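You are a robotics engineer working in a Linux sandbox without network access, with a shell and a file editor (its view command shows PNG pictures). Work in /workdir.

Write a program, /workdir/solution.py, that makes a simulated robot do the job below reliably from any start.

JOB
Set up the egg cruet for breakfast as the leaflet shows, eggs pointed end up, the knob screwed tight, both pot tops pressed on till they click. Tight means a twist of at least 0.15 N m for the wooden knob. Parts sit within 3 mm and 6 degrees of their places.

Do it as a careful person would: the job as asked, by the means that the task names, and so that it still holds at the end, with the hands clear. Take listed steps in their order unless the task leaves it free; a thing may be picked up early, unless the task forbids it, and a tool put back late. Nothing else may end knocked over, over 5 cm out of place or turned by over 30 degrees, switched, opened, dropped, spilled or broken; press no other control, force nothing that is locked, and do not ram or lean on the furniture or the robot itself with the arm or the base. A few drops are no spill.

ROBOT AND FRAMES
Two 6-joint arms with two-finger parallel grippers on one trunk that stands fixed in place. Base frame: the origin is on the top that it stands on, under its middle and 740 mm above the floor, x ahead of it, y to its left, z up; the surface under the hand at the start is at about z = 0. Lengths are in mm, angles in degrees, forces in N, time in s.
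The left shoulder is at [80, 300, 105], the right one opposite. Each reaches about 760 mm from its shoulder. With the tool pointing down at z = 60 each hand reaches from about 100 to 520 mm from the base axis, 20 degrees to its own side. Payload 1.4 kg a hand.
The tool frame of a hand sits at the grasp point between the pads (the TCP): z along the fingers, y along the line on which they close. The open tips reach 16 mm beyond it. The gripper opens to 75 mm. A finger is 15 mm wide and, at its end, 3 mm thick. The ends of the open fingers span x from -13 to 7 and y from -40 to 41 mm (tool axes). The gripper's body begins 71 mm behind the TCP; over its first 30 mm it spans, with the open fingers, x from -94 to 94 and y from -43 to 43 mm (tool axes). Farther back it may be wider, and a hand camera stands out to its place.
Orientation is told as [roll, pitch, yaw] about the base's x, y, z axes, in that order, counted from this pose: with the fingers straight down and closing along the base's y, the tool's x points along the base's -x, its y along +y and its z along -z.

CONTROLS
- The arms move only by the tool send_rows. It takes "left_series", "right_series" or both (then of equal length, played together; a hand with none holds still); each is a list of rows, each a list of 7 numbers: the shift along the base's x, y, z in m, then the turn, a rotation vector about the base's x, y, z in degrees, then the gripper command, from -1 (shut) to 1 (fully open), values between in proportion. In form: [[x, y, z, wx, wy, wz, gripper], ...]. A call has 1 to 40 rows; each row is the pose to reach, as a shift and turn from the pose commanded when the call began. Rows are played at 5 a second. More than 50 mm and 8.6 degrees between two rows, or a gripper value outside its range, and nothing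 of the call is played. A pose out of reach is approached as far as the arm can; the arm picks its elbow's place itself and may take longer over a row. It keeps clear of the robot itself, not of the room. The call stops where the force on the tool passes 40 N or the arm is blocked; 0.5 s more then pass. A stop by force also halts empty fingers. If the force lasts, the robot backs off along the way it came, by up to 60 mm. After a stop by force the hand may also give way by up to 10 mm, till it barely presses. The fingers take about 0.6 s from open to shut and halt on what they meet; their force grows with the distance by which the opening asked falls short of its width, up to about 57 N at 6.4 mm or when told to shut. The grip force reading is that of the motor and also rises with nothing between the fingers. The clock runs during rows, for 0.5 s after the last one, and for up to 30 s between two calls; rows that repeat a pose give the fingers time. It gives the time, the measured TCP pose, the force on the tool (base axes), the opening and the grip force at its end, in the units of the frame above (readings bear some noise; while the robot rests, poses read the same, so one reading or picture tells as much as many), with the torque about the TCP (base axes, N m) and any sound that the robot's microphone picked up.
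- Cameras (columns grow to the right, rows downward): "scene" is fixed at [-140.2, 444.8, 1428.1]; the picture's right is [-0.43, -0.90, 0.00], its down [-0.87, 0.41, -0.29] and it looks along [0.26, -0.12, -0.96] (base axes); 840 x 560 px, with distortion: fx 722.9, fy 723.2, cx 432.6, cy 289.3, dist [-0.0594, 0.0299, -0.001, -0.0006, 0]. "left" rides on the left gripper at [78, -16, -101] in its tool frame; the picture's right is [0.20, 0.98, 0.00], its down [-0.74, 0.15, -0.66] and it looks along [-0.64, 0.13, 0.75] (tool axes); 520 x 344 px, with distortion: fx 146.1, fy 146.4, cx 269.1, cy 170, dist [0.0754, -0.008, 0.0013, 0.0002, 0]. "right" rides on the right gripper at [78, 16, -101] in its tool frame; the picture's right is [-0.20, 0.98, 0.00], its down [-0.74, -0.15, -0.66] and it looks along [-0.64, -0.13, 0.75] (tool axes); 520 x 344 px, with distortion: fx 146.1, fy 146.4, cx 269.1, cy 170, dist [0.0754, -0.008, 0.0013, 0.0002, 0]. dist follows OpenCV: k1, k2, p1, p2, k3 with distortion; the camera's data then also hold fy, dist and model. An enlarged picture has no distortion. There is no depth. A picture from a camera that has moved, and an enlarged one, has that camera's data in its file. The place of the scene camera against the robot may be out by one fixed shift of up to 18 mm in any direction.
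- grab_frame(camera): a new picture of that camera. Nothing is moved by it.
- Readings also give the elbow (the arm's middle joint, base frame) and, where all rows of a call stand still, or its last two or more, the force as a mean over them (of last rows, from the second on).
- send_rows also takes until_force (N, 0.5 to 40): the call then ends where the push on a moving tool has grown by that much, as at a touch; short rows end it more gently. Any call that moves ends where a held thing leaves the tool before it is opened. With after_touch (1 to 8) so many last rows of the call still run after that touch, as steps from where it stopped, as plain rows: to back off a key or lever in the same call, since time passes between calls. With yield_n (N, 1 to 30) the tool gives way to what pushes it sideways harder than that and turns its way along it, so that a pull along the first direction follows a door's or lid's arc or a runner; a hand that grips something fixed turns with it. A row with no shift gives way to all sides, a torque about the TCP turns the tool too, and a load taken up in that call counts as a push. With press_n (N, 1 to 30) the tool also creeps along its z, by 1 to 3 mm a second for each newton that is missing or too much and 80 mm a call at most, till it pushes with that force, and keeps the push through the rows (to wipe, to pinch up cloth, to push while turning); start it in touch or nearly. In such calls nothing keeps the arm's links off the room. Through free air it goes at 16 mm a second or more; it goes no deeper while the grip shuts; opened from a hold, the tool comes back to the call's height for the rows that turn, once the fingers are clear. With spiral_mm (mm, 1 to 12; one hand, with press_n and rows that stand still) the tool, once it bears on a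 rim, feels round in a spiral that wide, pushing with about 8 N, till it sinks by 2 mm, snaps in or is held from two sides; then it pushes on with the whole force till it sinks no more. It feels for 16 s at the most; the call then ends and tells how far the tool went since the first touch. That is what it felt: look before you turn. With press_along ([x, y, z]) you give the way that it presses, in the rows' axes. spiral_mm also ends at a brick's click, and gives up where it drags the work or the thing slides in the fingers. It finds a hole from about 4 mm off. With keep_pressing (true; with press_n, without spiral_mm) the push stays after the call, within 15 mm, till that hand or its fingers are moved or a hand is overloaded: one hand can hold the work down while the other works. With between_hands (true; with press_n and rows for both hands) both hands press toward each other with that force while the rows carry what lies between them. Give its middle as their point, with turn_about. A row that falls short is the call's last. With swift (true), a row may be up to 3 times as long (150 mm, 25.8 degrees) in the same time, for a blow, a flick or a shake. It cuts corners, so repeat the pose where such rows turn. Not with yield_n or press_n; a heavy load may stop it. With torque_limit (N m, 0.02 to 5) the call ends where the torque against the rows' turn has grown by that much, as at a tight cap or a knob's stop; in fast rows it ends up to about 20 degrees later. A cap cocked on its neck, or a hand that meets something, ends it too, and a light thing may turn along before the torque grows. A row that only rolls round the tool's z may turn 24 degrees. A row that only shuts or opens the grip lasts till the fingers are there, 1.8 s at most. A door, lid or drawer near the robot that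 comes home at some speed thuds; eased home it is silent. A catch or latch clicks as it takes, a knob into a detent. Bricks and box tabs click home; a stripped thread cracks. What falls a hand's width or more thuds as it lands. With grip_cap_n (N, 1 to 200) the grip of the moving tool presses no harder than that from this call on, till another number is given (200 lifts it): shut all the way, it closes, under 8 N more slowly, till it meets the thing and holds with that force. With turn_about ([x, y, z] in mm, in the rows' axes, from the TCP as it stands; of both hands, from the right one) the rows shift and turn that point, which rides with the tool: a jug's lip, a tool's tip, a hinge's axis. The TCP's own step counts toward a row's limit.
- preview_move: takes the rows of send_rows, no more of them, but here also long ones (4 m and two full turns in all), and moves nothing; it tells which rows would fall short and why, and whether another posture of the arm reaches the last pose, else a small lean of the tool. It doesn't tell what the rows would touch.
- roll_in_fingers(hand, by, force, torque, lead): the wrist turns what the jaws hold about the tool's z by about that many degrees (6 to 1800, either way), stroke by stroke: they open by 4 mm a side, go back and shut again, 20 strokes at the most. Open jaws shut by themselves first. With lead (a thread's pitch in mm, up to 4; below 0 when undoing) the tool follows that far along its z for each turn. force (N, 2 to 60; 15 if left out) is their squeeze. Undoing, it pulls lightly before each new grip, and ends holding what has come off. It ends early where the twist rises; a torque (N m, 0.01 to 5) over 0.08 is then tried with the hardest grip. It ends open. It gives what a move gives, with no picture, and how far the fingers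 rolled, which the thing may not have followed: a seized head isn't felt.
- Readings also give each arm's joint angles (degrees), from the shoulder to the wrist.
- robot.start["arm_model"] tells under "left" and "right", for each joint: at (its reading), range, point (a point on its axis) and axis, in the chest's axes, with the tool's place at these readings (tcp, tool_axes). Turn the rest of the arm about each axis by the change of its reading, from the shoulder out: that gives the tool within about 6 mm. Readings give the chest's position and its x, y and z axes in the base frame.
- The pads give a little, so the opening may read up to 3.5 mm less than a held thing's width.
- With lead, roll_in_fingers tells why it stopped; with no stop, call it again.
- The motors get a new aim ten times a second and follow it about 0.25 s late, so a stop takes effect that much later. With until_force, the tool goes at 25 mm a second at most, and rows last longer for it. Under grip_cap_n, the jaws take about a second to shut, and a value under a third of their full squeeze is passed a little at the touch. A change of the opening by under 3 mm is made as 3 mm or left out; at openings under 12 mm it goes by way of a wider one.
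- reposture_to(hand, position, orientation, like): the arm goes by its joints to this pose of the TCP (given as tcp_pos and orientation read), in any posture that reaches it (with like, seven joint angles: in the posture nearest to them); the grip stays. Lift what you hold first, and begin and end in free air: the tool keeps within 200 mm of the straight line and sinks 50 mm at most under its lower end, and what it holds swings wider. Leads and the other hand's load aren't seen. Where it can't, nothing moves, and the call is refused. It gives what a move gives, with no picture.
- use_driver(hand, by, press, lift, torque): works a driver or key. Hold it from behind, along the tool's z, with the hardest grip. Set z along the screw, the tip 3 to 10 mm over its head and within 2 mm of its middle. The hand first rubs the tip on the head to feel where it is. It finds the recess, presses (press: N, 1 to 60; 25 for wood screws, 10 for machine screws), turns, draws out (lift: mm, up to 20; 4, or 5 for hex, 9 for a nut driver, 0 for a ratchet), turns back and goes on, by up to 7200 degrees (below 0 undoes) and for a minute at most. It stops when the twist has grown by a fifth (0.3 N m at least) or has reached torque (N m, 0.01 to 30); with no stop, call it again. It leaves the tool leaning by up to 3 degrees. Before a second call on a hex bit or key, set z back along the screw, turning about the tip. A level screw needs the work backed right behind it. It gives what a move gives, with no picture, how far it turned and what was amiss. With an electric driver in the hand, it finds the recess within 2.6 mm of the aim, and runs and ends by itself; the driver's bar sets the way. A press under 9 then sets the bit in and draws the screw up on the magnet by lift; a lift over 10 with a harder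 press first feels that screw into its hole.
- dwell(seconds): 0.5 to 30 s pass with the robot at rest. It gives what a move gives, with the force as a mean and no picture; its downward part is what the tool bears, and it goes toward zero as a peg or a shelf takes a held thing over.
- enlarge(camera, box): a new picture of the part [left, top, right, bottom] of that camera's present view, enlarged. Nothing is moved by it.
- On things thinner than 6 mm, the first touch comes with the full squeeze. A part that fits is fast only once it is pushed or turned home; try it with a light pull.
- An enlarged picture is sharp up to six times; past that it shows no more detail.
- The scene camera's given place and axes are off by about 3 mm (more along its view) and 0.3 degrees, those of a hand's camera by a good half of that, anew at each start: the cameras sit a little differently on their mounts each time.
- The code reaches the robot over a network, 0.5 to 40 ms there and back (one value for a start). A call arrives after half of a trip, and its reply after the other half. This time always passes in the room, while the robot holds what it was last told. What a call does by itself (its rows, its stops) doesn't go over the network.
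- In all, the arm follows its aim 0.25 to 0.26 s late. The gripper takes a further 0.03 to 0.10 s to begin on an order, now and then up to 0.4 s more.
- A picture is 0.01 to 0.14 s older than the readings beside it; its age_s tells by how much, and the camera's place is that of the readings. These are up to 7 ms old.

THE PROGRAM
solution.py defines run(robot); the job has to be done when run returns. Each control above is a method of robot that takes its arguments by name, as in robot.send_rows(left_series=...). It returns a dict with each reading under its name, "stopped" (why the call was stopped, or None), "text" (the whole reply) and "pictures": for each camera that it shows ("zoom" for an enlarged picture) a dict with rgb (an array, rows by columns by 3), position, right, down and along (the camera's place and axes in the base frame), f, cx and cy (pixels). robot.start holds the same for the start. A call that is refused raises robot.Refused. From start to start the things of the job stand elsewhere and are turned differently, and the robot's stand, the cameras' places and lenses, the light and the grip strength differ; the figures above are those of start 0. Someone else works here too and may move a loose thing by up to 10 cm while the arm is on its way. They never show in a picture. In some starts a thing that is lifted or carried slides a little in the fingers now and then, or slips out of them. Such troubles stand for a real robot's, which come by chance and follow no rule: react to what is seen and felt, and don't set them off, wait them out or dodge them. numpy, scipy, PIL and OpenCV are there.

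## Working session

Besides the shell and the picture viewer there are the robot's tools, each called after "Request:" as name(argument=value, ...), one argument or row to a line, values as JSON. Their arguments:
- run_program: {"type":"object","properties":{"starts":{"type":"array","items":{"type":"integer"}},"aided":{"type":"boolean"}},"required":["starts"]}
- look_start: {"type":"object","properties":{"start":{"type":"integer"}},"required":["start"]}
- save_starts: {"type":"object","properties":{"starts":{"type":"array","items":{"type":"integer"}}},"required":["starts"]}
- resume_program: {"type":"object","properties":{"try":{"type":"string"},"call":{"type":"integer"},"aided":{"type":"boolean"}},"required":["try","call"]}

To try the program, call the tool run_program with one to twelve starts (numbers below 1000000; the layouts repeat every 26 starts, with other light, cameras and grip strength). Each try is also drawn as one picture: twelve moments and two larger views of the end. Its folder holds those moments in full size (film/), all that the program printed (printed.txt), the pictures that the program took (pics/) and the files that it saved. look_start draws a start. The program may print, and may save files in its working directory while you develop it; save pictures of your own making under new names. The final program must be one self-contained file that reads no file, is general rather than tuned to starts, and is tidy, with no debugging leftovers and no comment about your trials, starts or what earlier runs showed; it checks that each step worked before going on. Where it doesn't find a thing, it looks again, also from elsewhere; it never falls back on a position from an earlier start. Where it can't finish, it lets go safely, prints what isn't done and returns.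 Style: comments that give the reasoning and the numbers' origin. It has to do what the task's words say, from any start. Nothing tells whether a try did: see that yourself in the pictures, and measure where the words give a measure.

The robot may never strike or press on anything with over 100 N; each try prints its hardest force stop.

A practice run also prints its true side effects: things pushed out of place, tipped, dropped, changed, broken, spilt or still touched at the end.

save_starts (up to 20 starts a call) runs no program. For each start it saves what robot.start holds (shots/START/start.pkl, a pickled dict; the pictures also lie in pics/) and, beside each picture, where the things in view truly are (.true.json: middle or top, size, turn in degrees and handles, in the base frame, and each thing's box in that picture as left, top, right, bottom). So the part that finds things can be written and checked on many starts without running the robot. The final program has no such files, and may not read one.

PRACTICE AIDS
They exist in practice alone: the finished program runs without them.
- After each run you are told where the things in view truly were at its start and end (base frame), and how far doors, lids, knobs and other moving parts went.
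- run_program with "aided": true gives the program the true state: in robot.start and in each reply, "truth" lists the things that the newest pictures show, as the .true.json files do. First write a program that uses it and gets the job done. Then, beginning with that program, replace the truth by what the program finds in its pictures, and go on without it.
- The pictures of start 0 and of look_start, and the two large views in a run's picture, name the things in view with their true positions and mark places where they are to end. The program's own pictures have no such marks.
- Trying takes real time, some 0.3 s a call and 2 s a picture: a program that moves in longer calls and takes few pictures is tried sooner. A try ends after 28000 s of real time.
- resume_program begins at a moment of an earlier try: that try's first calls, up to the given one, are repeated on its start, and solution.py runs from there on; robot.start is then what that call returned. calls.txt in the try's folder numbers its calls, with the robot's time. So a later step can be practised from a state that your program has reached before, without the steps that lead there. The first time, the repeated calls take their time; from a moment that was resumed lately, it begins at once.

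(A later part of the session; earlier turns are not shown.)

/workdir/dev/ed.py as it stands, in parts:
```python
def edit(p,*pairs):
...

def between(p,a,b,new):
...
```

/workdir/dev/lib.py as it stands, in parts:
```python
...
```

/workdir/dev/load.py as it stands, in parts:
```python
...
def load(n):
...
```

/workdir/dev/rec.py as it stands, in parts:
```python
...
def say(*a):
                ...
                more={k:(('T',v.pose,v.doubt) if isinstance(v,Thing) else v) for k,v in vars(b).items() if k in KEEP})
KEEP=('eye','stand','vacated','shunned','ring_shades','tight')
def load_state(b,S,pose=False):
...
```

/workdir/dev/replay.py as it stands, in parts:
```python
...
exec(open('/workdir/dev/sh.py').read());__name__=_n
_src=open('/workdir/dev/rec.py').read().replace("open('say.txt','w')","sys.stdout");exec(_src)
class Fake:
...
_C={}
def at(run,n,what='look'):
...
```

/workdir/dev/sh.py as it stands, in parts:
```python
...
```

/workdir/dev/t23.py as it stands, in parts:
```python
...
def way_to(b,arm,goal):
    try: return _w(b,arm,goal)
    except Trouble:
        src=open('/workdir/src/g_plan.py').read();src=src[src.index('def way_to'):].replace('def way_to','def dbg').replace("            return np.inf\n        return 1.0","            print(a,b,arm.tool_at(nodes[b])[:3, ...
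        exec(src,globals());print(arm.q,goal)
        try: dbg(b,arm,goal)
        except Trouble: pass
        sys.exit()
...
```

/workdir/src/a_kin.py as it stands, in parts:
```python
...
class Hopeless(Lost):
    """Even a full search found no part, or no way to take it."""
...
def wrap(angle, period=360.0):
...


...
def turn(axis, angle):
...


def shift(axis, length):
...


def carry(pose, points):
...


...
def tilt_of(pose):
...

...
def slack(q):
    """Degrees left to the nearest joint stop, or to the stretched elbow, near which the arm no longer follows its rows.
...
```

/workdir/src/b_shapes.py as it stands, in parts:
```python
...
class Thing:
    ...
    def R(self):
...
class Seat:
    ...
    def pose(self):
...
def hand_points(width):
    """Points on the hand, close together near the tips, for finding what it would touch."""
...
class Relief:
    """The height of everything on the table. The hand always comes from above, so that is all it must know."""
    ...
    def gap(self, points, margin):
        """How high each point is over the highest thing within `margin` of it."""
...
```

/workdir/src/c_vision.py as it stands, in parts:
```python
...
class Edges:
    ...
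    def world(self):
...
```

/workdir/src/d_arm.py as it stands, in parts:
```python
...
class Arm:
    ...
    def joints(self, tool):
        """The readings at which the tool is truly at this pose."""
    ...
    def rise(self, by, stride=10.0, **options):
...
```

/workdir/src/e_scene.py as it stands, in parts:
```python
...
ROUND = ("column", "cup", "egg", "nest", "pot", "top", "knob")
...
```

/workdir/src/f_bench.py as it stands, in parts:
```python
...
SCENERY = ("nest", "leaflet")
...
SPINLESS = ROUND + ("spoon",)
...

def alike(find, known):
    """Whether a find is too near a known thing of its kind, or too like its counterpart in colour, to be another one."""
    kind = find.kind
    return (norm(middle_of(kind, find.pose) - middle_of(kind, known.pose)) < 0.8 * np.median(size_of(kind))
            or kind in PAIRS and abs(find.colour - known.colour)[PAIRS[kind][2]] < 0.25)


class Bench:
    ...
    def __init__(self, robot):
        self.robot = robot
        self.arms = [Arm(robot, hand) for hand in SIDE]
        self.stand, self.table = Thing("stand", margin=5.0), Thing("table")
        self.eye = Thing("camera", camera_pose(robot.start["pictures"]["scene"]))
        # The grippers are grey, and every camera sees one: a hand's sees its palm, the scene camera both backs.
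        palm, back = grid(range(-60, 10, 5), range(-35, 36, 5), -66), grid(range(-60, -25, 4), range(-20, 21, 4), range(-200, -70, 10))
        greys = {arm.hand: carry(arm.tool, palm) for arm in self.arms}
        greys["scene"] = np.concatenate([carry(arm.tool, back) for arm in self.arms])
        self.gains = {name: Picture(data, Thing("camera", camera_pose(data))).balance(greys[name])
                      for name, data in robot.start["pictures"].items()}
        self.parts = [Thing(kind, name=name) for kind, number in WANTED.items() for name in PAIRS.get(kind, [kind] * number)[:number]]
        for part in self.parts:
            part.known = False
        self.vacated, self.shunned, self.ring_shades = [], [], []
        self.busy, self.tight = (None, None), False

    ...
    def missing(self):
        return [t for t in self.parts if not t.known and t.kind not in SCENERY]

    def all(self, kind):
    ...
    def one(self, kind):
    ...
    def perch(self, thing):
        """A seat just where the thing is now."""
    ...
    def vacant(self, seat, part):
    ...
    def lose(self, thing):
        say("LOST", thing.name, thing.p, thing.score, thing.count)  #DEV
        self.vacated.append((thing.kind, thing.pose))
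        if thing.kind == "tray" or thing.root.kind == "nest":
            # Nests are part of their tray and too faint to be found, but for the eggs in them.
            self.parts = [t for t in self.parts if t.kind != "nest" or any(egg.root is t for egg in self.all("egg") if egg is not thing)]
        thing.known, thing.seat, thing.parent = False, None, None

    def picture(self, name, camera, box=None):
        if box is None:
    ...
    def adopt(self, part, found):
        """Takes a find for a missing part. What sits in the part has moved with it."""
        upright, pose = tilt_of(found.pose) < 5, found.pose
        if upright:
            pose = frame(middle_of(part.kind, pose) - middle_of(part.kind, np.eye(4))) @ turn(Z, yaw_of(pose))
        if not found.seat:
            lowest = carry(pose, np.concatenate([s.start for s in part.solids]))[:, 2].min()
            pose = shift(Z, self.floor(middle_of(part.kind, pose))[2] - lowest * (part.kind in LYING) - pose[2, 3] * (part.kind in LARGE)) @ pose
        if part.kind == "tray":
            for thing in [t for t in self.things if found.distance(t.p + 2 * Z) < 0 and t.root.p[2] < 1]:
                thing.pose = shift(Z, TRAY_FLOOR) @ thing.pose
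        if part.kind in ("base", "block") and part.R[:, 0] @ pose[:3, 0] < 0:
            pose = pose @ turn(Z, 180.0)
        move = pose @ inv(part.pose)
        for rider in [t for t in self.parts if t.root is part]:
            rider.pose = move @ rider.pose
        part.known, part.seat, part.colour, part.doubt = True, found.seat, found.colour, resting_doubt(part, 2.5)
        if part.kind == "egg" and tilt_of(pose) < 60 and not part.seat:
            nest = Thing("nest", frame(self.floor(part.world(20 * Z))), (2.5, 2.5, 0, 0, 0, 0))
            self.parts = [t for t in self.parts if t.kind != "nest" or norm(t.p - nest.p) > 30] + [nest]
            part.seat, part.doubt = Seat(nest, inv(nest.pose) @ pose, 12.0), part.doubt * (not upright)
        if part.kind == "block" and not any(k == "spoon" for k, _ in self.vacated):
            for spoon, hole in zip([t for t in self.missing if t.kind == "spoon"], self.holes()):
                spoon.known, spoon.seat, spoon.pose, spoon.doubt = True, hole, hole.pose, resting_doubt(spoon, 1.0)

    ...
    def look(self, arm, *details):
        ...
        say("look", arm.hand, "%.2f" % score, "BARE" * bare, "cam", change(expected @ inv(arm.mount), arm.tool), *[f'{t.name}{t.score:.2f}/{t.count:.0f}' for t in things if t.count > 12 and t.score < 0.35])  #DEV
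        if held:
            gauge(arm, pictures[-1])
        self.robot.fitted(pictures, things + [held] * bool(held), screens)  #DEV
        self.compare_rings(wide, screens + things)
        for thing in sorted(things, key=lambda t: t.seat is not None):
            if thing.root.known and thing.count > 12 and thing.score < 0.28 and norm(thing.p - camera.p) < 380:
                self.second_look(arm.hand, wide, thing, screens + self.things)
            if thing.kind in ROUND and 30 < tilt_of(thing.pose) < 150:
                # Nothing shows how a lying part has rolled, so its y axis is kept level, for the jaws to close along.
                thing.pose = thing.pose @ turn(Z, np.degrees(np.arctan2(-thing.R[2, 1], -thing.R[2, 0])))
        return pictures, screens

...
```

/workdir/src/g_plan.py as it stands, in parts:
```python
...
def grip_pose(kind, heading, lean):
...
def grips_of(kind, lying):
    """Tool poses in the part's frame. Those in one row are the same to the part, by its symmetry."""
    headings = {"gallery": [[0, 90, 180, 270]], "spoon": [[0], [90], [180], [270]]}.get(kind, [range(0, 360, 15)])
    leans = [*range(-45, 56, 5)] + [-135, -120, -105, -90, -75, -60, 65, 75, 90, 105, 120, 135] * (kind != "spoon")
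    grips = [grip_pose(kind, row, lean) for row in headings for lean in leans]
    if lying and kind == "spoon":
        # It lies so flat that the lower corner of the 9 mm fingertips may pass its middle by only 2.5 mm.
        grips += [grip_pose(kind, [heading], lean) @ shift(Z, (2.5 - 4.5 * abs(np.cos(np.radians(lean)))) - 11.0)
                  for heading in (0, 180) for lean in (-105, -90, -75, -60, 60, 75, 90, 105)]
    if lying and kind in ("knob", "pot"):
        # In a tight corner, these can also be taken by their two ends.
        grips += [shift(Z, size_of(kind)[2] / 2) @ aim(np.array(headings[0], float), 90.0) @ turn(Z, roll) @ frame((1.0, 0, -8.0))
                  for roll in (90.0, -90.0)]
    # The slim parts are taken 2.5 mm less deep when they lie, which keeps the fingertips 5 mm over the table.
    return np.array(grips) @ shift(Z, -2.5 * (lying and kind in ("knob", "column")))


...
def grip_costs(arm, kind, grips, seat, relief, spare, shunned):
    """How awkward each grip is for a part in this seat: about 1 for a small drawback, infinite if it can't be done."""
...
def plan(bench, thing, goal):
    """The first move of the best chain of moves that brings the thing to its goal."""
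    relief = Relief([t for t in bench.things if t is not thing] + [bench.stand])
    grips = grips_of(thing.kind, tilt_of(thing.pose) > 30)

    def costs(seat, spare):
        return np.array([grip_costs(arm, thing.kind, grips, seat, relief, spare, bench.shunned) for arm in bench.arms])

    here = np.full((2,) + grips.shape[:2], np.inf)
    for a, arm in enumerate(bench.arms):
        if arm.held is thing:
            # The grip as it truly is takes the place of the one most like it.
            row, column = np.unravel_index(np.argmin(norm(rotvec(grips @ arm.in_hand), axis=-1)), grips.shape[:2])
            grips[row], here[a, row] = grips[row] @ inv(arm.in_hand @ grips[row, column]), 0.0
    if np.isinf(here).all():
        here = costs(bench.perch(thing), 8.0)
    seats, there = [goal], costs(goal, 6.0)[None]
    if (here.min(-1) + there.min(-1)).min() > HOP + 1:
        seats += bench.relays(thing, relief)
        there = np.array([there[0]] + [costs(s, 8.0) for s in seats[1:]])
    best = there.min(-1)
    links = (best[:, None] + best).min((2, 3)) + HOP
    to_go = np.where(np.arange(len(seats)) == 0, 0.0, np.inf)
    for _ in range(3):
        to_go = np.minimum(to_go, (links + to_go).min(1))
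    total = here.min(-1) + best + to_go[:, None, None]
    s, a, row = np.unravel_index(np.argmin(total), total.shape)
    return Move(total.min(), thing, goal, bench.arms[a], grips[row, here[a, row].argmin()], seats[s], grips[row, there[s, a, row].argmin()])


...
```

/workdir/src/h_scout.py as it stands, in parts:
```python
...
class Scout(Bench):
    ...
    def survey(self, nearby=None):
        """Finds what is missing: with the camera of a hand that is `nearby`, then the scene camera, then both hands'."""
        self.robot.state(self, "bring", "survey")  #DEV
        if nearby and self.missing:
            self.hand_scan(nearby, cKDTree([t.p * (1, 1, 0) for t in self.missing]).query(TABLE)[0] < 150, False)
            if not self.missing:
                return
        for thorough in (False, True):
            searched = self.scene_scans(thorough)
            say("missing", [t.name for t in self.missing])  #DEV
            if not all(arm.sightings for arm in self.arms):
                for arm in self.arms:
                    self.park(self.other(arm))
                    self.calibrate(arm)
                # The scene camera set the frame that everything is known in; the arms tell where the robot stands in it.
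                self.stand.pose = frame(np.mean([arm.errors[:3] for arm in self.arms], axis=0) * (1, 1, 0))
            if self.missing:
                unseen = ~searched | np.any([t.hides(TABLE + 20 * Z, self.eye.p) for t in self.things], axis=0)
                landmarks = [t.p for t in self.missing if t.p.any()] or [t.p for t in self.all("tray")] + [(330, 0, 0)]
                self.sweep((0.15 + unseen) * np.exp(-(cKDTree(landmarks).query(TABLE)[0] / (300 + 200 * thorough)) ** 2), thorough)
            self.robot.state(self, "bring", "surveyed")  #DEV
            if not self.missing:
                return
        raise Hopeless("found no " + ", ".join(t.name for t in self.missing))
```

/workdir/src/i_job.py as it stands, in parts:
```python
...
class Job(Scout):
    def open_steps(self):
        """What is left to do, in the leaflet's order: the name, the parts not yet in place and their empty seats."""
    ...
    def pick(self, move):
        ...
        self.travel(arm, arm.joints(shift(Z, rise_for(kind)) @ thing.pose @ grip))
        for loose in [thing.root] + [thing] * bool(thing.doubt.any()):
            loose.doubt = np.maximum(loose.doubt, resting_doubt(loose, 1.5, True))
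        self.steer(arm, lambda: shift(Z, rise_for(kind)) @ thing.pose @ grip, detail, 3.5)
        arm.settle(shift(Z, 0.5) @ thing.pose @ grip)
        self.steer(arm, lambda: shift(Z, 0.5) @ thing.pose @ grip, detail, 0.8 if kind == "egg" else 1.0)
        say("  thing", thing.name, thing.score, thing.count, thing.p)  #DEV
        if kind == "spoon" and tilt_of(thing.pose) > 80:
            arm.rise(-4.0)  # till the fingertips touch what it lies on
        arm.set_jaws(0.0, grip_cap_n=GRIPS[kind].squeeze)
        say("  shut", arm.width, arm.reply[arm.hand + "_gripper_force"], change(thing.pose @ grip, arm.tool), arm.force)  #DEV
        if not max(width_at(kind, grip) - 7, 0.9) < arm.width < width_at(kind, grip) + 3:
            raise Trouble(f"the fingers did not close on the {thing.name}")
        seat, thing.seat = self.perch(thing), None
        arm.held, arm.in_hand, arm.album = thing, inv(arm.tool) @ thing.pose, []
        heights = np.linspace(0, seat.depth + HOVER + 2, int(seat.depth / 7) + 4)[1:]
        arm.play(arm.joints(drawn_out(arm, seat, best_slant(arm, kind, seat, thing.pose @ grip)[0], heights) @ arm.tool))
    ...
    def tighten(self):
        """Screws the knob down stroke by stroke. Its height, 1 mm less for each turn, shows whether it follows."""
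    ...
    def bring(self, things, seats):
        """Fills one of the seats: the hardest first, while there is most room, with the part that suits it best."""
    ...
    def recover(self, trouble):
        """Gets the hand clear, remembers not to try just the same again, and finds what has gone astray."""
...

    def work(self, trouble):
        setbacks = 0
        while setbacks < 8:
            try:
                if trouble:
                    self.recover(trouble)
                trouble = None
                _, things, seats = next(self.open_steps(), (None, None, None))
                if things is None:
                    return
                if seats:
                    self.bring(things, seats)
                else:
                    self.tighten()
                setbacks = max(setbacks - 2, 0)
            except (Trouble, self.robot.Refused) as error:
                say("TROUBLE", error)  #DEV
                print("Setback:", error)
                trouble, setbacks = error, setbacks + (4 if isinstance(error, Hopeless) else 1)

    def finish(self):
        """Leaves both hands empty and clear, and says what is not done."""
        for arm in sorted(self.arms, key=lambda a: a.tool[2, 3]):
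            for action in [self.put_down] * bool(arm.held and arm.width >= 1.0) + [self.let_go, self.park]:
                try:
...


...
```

View /workdir/dev/v/a.png

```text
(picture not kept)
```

```bash
cd /workdir && export OMP_NUM_THREADS=1 && cat > dev/t41.py <<'E'
exec(open('/workdir/dev/replay.py').read())
job,_=at('31_110',1087,'bring')
S=[s for s in _C['31_110'][1] if s[1]=='bring' and s[0]==1086]
print([(s[0],s[2]) for s in S]);load_state(job,S[0][3],True)
sp=[t for t in job.all('spoon') if not t.seat][0]
print(sp.pose, sp.world(89.7*Z), job.one('block').p,[t.p for t in job.all('tray')])
relief=Relief([t for t in job.things if t is not sp]+[job.stand])
g=grips_of('spoon',True)
for arm in job.arms:
    c=grip_costs(arm,'spoon',g,job.perch(sp),relief,8.,[])
    for k in range(len(g)-16,len(g)):
        tool=sp.pose@g[k,0];q=arm.joints(tool);h=carry(tool,hand_points(37))
        print(arm.hand,k,c[k],tool[:3,2],tool[2,1].round(2),arm.slack(q).round(),[relief.gap(h,m).min().round(1) for m in (2,6)])
E
python dev/t41.py
```

```text
[(1086, ('spoon',))]
[[   0.      0.04   -1.    388.19]
 [   0.1     0.99    0.04 -303.32]
 [   1.     -0.1    -0.      7.91]
 [   0.      0.      0.      1.  ]] [ 298.54 -300.17    7.79] [ 448.26 -231.12    4.  ] [array([316.73, 347.9 ,   0.  ]), array([ 341.76, -231.37,    0.  ])]
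left 84 [inf] [-0.26 -0.09 -0.96] -0.1 -4.0 [np.float64(-1.1), np.float64(-1.1)]
left 85 [inf] [-0.  -0.1 -1. ] -0.1 -4.0 [np.float64(-1.3), np.float64(-1.3)]
left 86 [inf] [ 0.26 -0.1  -0.96] -0.1 -4.0 [np.float64(-1.4), np.float64(-1.4)]
left 87 [inf] [ 0.5  -0.1  -0.86] -0.1 -4.0 [np.float64(-1.5), np.float64(-1.5)]
left 88 [inf] [0.5  0.07 0.86] -0.1 -45.0 [np.float64(-286.9), np.float64(-289.5)]
left 89 [inf] [0.26 0.09 0.96] -0.1 -138.0 [np.float64(-202.6), np.float64(-202.6)]
left 90 [inf] [0.  0.1 1. ] -0.1 -134.0 [np.float64(-211.0), np.float64(-211.7)]
left 91 [inf] [-0.26  0.1   0.96] -0.1 -129.0 [np.float64(-224.7), np.float64(-225.4)]
left 92 [inf] [-0.26  0.1   0.96] 0.1 -130.0 [np.float64(-204.0), np.float64(-204.0)]
left 93 [inf] [0.  0.1 1. ] 0.1 -135.0 [np.float64(-212.5), np.float64(-212.5)]
left 94 [inf] [0.26 0.09 0.96] 0.1 -47.0 [np.float64(-226.2), np.float64(-226.2)]
left 95 [inf] [0.5  0.07 0.86] 0.1 -44.0 [np.float64(-224.3), np.float64(-224.3)]
left 96 [inf] [ 0.5  -0.1  -0.86] 0.1 -4.0 [np.float64(-1.0), np.float64(-1.0)]
left 97 [inf] [ 0.26 -0.1  -0.96] 0.1 -4.0 [np.float64(-1.1), np.float64(-1.1)]
left 98 [inf] [-0.  -0.1 -1. ] 0.1 -4.0 [np.float64(-1.3), np.float64(-1.3)]
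left 99 [inf] [-0.26 -0.09 -0.96] 0.1 -5.0 [np.float64(-1.4), np.float64(-1.4)]
right 84 [inf] [-0.26 -0.09 -0.96] -0.1 23.0 [np.float64(-1.1), np.float64(-1.1)]
right 85 [inf] [-0.  -0.1 -1. ] -0.1 31.0 [np.float64(-1.3), np.float64(-1.3)]
right 86 [inf] [ 0.26 -0.1  -0.96] -0.1 34.0 [np.float64(-1.4), np.float64(-1.4)]
right 87 [inf] [ 0.5  -0.1  -0.86] -0.1 23.0 [np.float64(-1.5), np.float64(-1.5)]
right 88 [inf] [0.5  0.07 0.86] -0.1 -129.0 [np.float64(-286.9), np.float64(-289.5)]
right 89 [inf] [0.26 0.09 0.96] -0.1 -128.0 [np.float64(-202.6), np.float64(-202.6)]
right 90 [inf] [0.  0.1 1. ] -0.1 -129.0 [np.float64(-211.0), np.float64(-211.7)]
right 91 [inf] [-0.26  0.1   0.96] -0.1 -58.0 [np.float64(-224.7), np.float64(-225.4)]
right 92 [inf] [-0.26  0.1   0.96] 0.1 -75.0 [np.float64(-204.0), np.float64(-204.0)]
right 93 [inf] [0.  0.1 1. ] 0.1 -110.0 [np.float64(-212.5), np.float64(-212.5)]
right 94 [inf] [0.26 0.09 0.96] 0.1 -109.0 [np.float64(-226.2), np.float64(-226.2)]
right 95 [inf] [0.5  0.07 0.86] 0.1 -109.0 [np.float64(-224.3), np.float64(-224.3)]
right 96 [inf] [ 0.5  -0.1  -0.86] 0.1 -44.0 [np.float64(-1.0), np.float64(-1.0)]
right 97 [inf] [ 0.26 -0.1  -0.96] 0.1 -47.0 [np.float64(-1.1), np.float64(-1.1)]
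right 98 [inf] [-0.  -0.1 -1. ] 0.1 -49.0 [np.float64(-1.3), np.float64(-1.3)]
right 99 [inf] [-0.26 -0.09 -0.96] 0.1 -50.0 [np.float64(-1.4), np.float64(-1.4)]
```

```bash
cd /workdir && grep -l preview dev/*.py; grep -l preview runs/*/calls.txt | head; export OMP_NUM_THREADS=1; python - <<'E'
import sys,glob;sys.path.insert(0,'dev')
import pickle,collections,re
for d in sorted(glob.glob('runs/*')):
    if 'preview' not in open(d+'/calls.txt').read(): continue
    try: f=open(d+'/log.pkl','rb')
    except Exception: print(d,'nolog',glob.glob(d+'/*'));continue
    seen=set()
    while True:
        try: n,name,kw,r,tag=pickle.load(f)
        except Exception: break
        if name=='preview_move':
            k=re.sub(r'[-\d.]+','#',r['text'])[:90]
            if k not in seen and len(seen)<4: seen.add(k);print(d,n,{a:b for a,b in r.items() if a!='truth'})
E
```

```text
dev/e4.py
dev/e5.py
runs/008_start16/calls.txt
runs/008_start42/calls.txt
runs/008_start68/calls.txt
runs/009_start16/calls.txtTraceback (most recent call last):
  File "<stdin>", line 4, in <module>
FileNotFoundError: [Errno 2] No such file or directory: 'runs/002_start1/calls.txt'
```

```bash
cd /workdir && cat dev/e5.py; ls runs/008_start16 runs/009_start16; grep -l "008_\|009_" dev/*.py; head -c 1500 runs/008_start16/printed.txt
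```

```text
def run(robot):
    robot=Rec(robot)
    L=Arm0(robot,'left');R=Arm0(robot,'right')
    park(R)
    A=L;J=np.array([60,300,0.]);jgo(A,J+[300,0,160],tool_axes(0,20));p0,R0=A.pose();out=[]
    rng=np.random.default_rng(2)
    combos=[(z,l,0) for z in (20,60,120,200) for l in (-40,-20,0,20,40,60)]+[(rng.uniform(10,150),rng.uniform(-45,60),rng.uniform(-115,115)) for k in range(200)]
    for z,l,y in combos:
        Rt=tool_axes(y,l);ps=[J+[r,0,z] for r in range(270,74,-5) if slack('left',J+[r,0,z],Rt)>1]
        if not ps: continue
        t=robot.preview_move(left_series=[[*((p-p0)/1000),*rotvec(Rt@R0.T),1] for p in ps]);out.append(('own',z,l,y,ps,t['text']))
    for z,l,y in [(z,l,y) for z in (20,60,120,200) for l in (0,30) for y in (-90,-150)]:
        Rt=tool_axes(y,l);ps=[np.array([x,0,z]) for x in range(180,-10,-5) if slack('left',[x,0,z],Rt)>1]
        if not ps: continue
        t=robot.preview_move(left_series=[[*((p-p0)/1000),*rotvec(Rt@R0.T),1] for p in ps]);out.append(('mast',z,l,y,ps,t['text']))
    _pk.dump(out,open('pre.pkl','wb'))
    # the mast, the right arm's foot and its gripper, seen by the left camera
    jgo(L,[230,60,150],tool_axes(-110,35));pic=L.pic();zoom0(robot,'left',proj0(pic,[0,0,60]),150);zoom0(robot,'left',proj0(pic,[60,-300,40]),110)
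    jgo(L,[120,40,150],tool_axes(-90,35));pic=L.pic();zoom0(robot,'left',proj0(pic,[60,-300,40]),110)
    jgo(R,[300,-300,200],tool_axes(0,25))
    jgo(L,[250,70,200],tool_axes(-90,40));robot.tag='grip'
    for y,l,g in [(0,20,0),(45,20,0),(90,25,0),(90,25,-1),(60,60,0),(-30,30,0)]:
        R.g=g;R.go([270,-50,150],tool_axes(y,l));R.shift([0,0,0],hold=3);pic=L.pic();R.pic()
        zoom0(robot,'left',proj0(pic,[260,-50,190]),170)
        zoom0(robot,'right',[260,165],130)
runs/008_start16:
calls.txt
film
film.png
log.pkl
pics
printed.txt
solution.py

runs/009_start16:
calls.txt
film
film.png
log.pkl
pics
pre.pkl
printed.txt
solution.py
{'stopped': None, 'text': "left hand would fall short: row 1 (row 1: the arm would meet the robot's body; short by 55.0 mm and 9.0 degrees; no clear posture reaches the last pose from here; it does with the tool turned by [0.0, 30.0, 0.0] degrees about the base axes)", 'left hand would fall short': "row 1 (row 1: the arm would meet the robot's body; short by 55.0 mm and 9.0 degrees; no clear posture reaches the last pose from here; it does with the tool turned by [0.0, 30.0, 0.0] degrees about the base axes)", 'pictures': {}}
{'stopped': None, 'text': "left hand would fall short: row 1 (row 1: the arm would meet the robot's body; short by 34.0 mm and 4.0 degrees; no clear posture reaches the last pose from here; it does with the tool turned by [0.0, 15.0, 0.0] degrees about the base axes)", 'left hand would fall short': "row 1 (row 1: the arm would meet the robot's body; short by 34.0 mm and 4.0 degrees; no clear posture reaches the last pose from here; it does with the tool turned by [0.0, 15.0, 0.0] degrees about the base axes)", 'pictures': {}}
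{'stopped': None, 'text': "left hand would fall short: row 1 (row 1: the arm would meet the robot's body; short by 33.0 mm and 6.0 degrees; no clear posture reaches the last pose from here; it does with the tool turned by [0.0, 15.0, 0.0] degrees about the base axes)", 'left hand would fall short': "row 1 (row 1: the arm would meet the robot's body; short by 33.0 mm and 6.0 degrees; no clear posture reaches the last pose from here; 
```

```bash
cd /workdir && export OMP_NUM_THREADS=1 && python - <<'E'
exec(open('dev/ed.py').read())
edit('src/g_plan.py',
'''    to_go = np.where(np.arange(len(seats)) == 0, 0.0, np.inf)
''','''    # A part that was left waiting in the goal, or sits badly in it, bars it for the others.
    to_go = np.where((np.arange(len(seats)) == 0) & bench.vacant(goal, thing), 0.0, np.inf)
''',
'''        # It lies so flat that the lower corner of the 9 mm fingertips may pass its middle by only 2.5 mm.
        grips += [grip_pose(kind, [heading], lean) @ shift(Z, (2.5 - 4.5 * abs(np.cos(np.radians(lean)))) - 11.0)''',
'''        # It lies so flat that the lower corner of the 9 mm fingertips is aimed at its middle; they feel for the rest.
        grips += [grip_pose(kind, [heading], lean) @ shift(Z, -4.5 * abs(np.cos(np.radians(lean))) - 10.5)''')
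edit('src/i_job.py','arm.rise(-4.0)  # till','arm.rise(-6.0)  # till')
edit('src/f_bench.py',
'''            if thing.kind in ROUND and 30 < tilt_of(thing.pose) < 150:
                # Nothing shows how a lying part has rolled, so its y axis is kept level, for the jaws to close along.
                thing.pose = thing.pose @ turn(Z, np.degrees(np.arctan2(-thing.R[2, 1], -thing.R[2, 0])))
''','''            thing.pose = levelled(thing.kind, thing.pose)
''',
'''def alike(find, known):''','''def levelled(kind, pose):
    """Little shows how a lying part has rolled, so its y axis is kept level, for the jaws to close along."""
    roll = wrap(np.degrees(np.arctan2(-pose[2, 1], -pose[2, 0])), 180.0 if kind == "spoon" else 360.0)
    return pose @ turn(Z, roll) if kind in SPINLESS and 30 < tilt_of(pose) < 150 else pose


def alike(find, known):''',
'upright, pose = tilt_of(found.pose) < 5, found.pose','upright, pose = tilt_of(found.pose) < 5, levelled(part.kind, found.pose)',
'self.vacated, self.shunned, self.ring_shades = [], [], []','self.vacated, self.put_off, self.shunned, self.ring_shades = [], [], [], []',
'if not t.known and t.kind not in SCENERY]','if not t.known and t.kind not in SCENERY and t not in self.put_off]',
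'''        thing.known, thing.seat, thing.parent = False, None, None
''','''        thing.known, thing.seat, thing.parent = False, None, None
        self.put_off = [t for t in self.put_off if t is not thing]
''')
edit('src/h_scout.py','''        raise Hopeless("found no " + ", ".join(t.name for t in self.missing))
''','''        # The work goes on as far as it can without these; the emptier table may show them later.
        self.put_off += self.missing
''')
between('src/i_job.py','    def work(self, trouble):','    def finish(self):','''    def work(self, trouble):
        setbacks = 0
        while setbacks < 12:
            try:
                if trouble:
                    self.recover(trouble)
                trouble = None
                name, things, seats = next(self.open_steps(), (None, None, None))
                if not name:
                    return
                if not seats:
                    self.tighten()
                elif things:
                    self.bring(things, seats)
                else:
                    self.put_off = []
                    raise Hopeless("found no " + ", ".join(t.name for t in self.missing))
                setbacks = max(setbacks - 2, 0)
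            except (Trouble, self.robot.Refused) as error:
                say("TROUBLE", error)  #DEV
                print("Setback:", error)
                trouble, setbacks = error, setbacks + (4 if isinstance(error, Hopeless) else 1)

''')
edit('dev/rec.py',"'vacated','shunned'","'vacated','put_off','shunned'")
E
sed -n 1,59p src/a_kin.py; sed -n 596,626p runs/031_start104/say.txt | cut -c1-160; grep -B16 -A3 "does not sit" runs/031_start106/say.txt | cut -c1-160
```

```text
import collections
import copy
import functools
import itertools

import cv2
import numpy as np
from numpy.linalg import inv, norm
from scipy import linalg, ndimage
from scipy.sparse.csgraph import dijkstra
from scipy.spatial import ConvexHull, cKDTree
from scipy.spatial.transform import Rotation

# ---------------------------------------------------------------- poses and kinematics

X, Y, Z = np.eye(3)
SIDE = {"left": 1.0, "right": -1.0}


class Trouble(Exception):
    """A step did not go as planned."""


class Lost(Trouble):
    """The pictures do not show what was expected."""


class Slipped(Trouble):
    """A part is no longer in the fingers."""


class Hopeless(Lost):
    """Even a full search found no part, or no way to take it."""


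def rot(vector):
    """Rotation matrices of rotation vectors in degrees."""
    vector = np.radians(np.asarray(vector, float))
    return Rotation.from_rotvec(vector.reshape(-1, 3)).as_matrix().reshape(vector.shape + (3,))


def rotvec(matrix):
    vector = Rotation.from_matrix(matrix[..., :3, :3].reshape(-1, 3, 3)).as_rotvec()
    return np.degrees(vector).reshape(matrix.shape[:-2] + (3,))


def unit(v):
    v = np.asarray(v, float)
    return v / np.maximum(norm(v, axis=-1, keepdims=True), 1e-12)


def wrap(angle, period=360.0):
    return (angle + period / 2) % period - period / 2


def grid(*axes):
    return np.stack(np.meshgrid(*axes, indexing="ij"), -1).reshape(-1, len(axes)).astype(float)


672   held 0.68 0.71  [-0.1  -0.04  0.05  0.12  0.1  -0.  ] 24.6
672   steer [-1.29 -0.23 -5.9  -0.74  0.46 -0.04]
675 look right 0.57  cam [ 0.93 -0.21  0.25  0.13 -0.3   0.02] silver0.34/13
675   held 0.69 0.70  [-0.08 -0.03  0.03  0.17  0.08  0.  ] 24.6
675   steer [ 0.01 -0.56  0.27 -0.08 -0.38 -0.23]
676   sink 3.27 7.98 [0.3 0.9 0.4] [ 0.65 -0.33  0.    0.34 -0.41 -0.25]
677   sink -3.73 4.8 [0.9 2.7 1.6] [ 1.5   0.6   0.    0.75 -0.71 -0.23]
678   sink -10.02 -0.07 [-1.4 -2.3 -0.4] [ 0.17  0.17  0.    0.3   0.01 -0.04]
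684 look right 0.22  cam [-4.58 -0.94  3.4   2.8  -2.84 -0.17] base0.15/23 cup0.11/60 egg0.02/21 egg0.06/45 gallery0.12/421 gold0.18/39 knob0.28/195
685   second look knob 0.26 184.0 [ 0.16  0.63  0.   -0.   -0.    0.  ]
685   PLACED knob 0.62 193.0 [-4.53 -0.58  4.7 ] 4.18 -0.01
685 TROUBLE the knob does not sit right
685 MOVE knob left 0.21 [414. 217. 124.] to [418. 216. 113.] lean 15 yaw 105 
685 travel right 3 [-55. -14.  96.  73.  -0.   0.]
687 travel left 3 [-17.  12.  77.  74.  11.  26.]
690 look left 0.56  cam [ 2.5   1.61  0.11 -0.22  0.02 -0.13] cup0.34/88 column0.32/48 spoon0.26/23
690   steer [-0.72  3.51  3.09  1.34 -2.82 11.21]
693 look left 0.58  cam [-1.05  0.44  0.34  0.   -0.13  0.21] column0.20/51
693   steer [ 0.11 -1.47  0.75  1.02 -0.2  -5.69]
696 look left 0.59  cam [ 0.24  0.31  0.02 -0.09  0.14  0.1 ] cup0.32/48 egg0.34/28 column0.31/41
696   steer [-1.46 -0.52  1.05 -0.08 -0.31  5.38]
699 look left 0.60  cam [-0.21 -0.32 -0.16  0.07 -0.1  -0.08] cup0.32/75 column0.27/44
699   steer [-0.77 -0.44  1.44  0.18 -0.91  0.51]
699   thing knob 0.74 170.0 [415.12 216.33 118.47]
700   shut 25.1 14.3 [-1.49 -0.53  1.16  0.27 -0.71  0.34] [-0.5  0.9 -0.8]
703 look left 0.59  cam [-0.26  0.22 -1.14 -0.1  -0.09  0.05] cup0.33/49 cup0.35/105 column0.29/40
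703   held 0.27 0.82  [-1.07 -0.64  0.96  1.04 -2.51 -0.01] 25.1
703   lifted 25.1 tilt 0.89 [ -3.    1.9 -12.9]
703 travel left 2 [-16.  -4.  73.  83.   1.  -4.]
704   !! left stopped in row 6 (left hand): the held thing left the tool; the commanded pose is now the measured one None 5.3 [ 4.8 -1.3  5. ]
704 TROUBLE the knob has slipped out
307 look right 0.56  cam [-0.52 -1.34 -3.37 -0.59 -0.16 -0.15] column0.29/61
307   held 0.82 0.82  [ 0.11  0.01 -0.18  0.03 -0.04  0.  ] 31.2
307 travel right 2 [71. 41. 61. 65.  1. -3.]
310 look right 0.57  cam [-0.06  1.09 -2.24 -0.43 -0.6   0.02]
310   held 0.72 0.71  [-0.15 -0.26  0.2   0.24  0.03  0.  ] 31.2
310   steer [-1.59  3.9   1.33  0.13 -1.08  0.15]
313 look right 0.58  cam [-0.41  0.2  -0.28  0.   -0.05 -0.08]
313   held 0.71 0.70  [-0.02  0.    0.05 -0.03  0.02 -0.  ] 31.2
313   steer [-0.21 -0.53 -1.55 -0.28  0.38  0.41]
316 look right 0.57  cam [ 0.14  0.13  0.05  0.04 -0.02 -0.05]
316   held 0.69 0.69  [-0.   -0.02  0.    0.04 -0.03 -0.  ] 31.2
316   steer [-0.61 -0.07 -1.11 -0.25  0.27  0.09]
317   sink 5.09 4.16 [1.4 1.9 0.7] [ 0.06  0.2   0.    0.09  0.03 -0.13]
318   sink -0.57 -0.03 [0.5 3.3 0.2] [-0.06  0.38  0.    0.19 -0.01 -0.13]
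322 look right 0.50  cam [-0.35  0.22  0.62  0.07  0.31  0.1 ] salt0.32/22 nest0.27/16 nest0.22/14
322   PLACED pepper 0.52 194.0 [ 0.79  2.01 -2.77] 7.17 0.21
322 TROUBLE the pepper does not sit right
323 MOVE pepper left 0.62 [198. 124.  11.] to [199. 125.  14.] lean 10 yaw -120 
323 travel right 2 [-55. -14.  96.  73.  -0.   0.]
325 travel left 3 [-42. -13. 122.  68. -18. -71.]
```

```bash
cd /workdir && grep -B9 -A1 "has slid" runs/031_start109/say.txt runs/031_start107/say.txt -h | cut -c1-160; grep -B9 "has turned" runs/031_start126/say.txt | cut -c1-160
```

```text
387 travel right 3 [55. 47. 54. 47. -3. -2.]
390 look right 0.57  cam [-1.87 -1.4  -1.02 -0.47 -0.19 -0.04] column0.32/262
390   held 0.47 0.51  [-0.25  0.32  0.29 -0.58  0.07  0.  ] 31.2
390   steer [-4.52  5.56  7.75  0.8  -1.26  0.75]
393 look right 0.57  cam [ 0.01 -0.39 -0.05  0.01 -0.11 -0.12] column0.31/274
393   held 0.32 0.46  [-0.4   0.01  1.09 -0.08 -0.12 -0.  ] 31.2
393   steer [-0.56 -0.53 -0.52 -0.43  0.14  0.29]
396 look right 0.57  cam [-0.41  0.29 -0.05  0.02  0.13  0.04] column0.31/294
396   held 0.21 0.28  [-1.36 -0.49  1.96  0.57 -0.93 -0.01] 31.2
396 TROUBLE the pepper has slid in the fingers
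397 travel right 3 [ 55.  12. 101.  61.   1.   6.]
--
77   steer [-0.44  1.32  8.69  6.47 -2.11  0.37]
80 look left 0.61  cam [ 0.12  1.43 -0.25 -0.13 -0.03 -0.05] gallery0.26/31
80   steer [ 0.7   0.9  -3.16 -5.34  1.28 -0.21]
83 look left 0.65  cam [ 0.5   0.6  -0.09 -0.16  0.08  0.05]
83   steer [ 0.43 -0.07  0.26 -1.2   0.44  0.32]
83   thing column 0.51 238.0 [414.75 106.18  17.94]
84   shut 22.8 21.0 [ 0.31  0.64 -0.86 -0.88  0.46  0.19] [0.3 0.  0.7]
87 look left 0.68  cam [-0.26 -0.17 -0.71 -0.02 -0.09  0.07]
87   held 0.19 0.27  [ 0.14  0.53 -0.15 -0.9   0.13  0.  ] 22.8
87 TROUBLE the column has slid in the fingers
88 travel left 2 [-73.   1. 106.  62.   2.  -1.]
626   steer [ 0.42 -0.22  0.29 -0.79 -1.17  0.47]
626   thing knob 0.73 191.0 [253.   -12.77  10.79]
627   shut 24.5 13.7 [ 0.45 -0.71 -1.86 -0.99 -1.13  0.39] [-0.3  0.5  0.1]
630 look right 0.59  cam [ 0.32 -0.1  -0.59 -0.04 -0.02 -0.07]
630   held 0.61 0.69  [ 0.1   0.01 -0.57  0.46  0.03 -0.  ] 24.5
630   lifted 24.5 tilt 88.22 [ 0.4  0.  -1.4]
630 travel right 3 [ 35. -19. 108.  25.   8.  10.]
634 look right 0.83  cam [ 1.11 -0.47  0.29 -0.01  0.3  -0.14]
634   held 0.02 0.75 SLID [-4.35  0.07 11.68 -0.42 -9.57 -0.27] 24.5
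634 TROUBLE the knob has turned in the fingers
```

```bash
cd /workdir && export OMP_NUM_THREADS=1 && grep -c "put_off" src/*.py; rm -f dev/v/a.png; python dev/sh.py 31_104 4 0.75 w 675 684 z 684 r 684 && cp dev/v/a.png dev/v/1.png && python dev/sh.py 31_106 4 0.75 z 316 w 322 z 322 r 322 && cp dev/v/a.png dev/v/2.png && python dev/sh.py 31_109 4 0.75 z 390 393 396 r 396 && cp dev/v/a.png dev/v/3.png && python dev/sh.py 31_107 4 .75 z 83 w 87 z 87 r 87 && python -c "
import cv2,numpy as np
cv2.imwrite('dev/v/a.png',np.vstack([cv2.imread('dev/v/%s.png'%k) for k in '123a']))"
```

```text
src/a_kin.py:0
src/b_shapes.py:0
src/c_vision.py:0
src/d_arm.py:0
src/e_scene.py:0
src/f_bench.py:3
src/g_plan.py:0
src/h_scout.py:1
src/i_job.py:1
```

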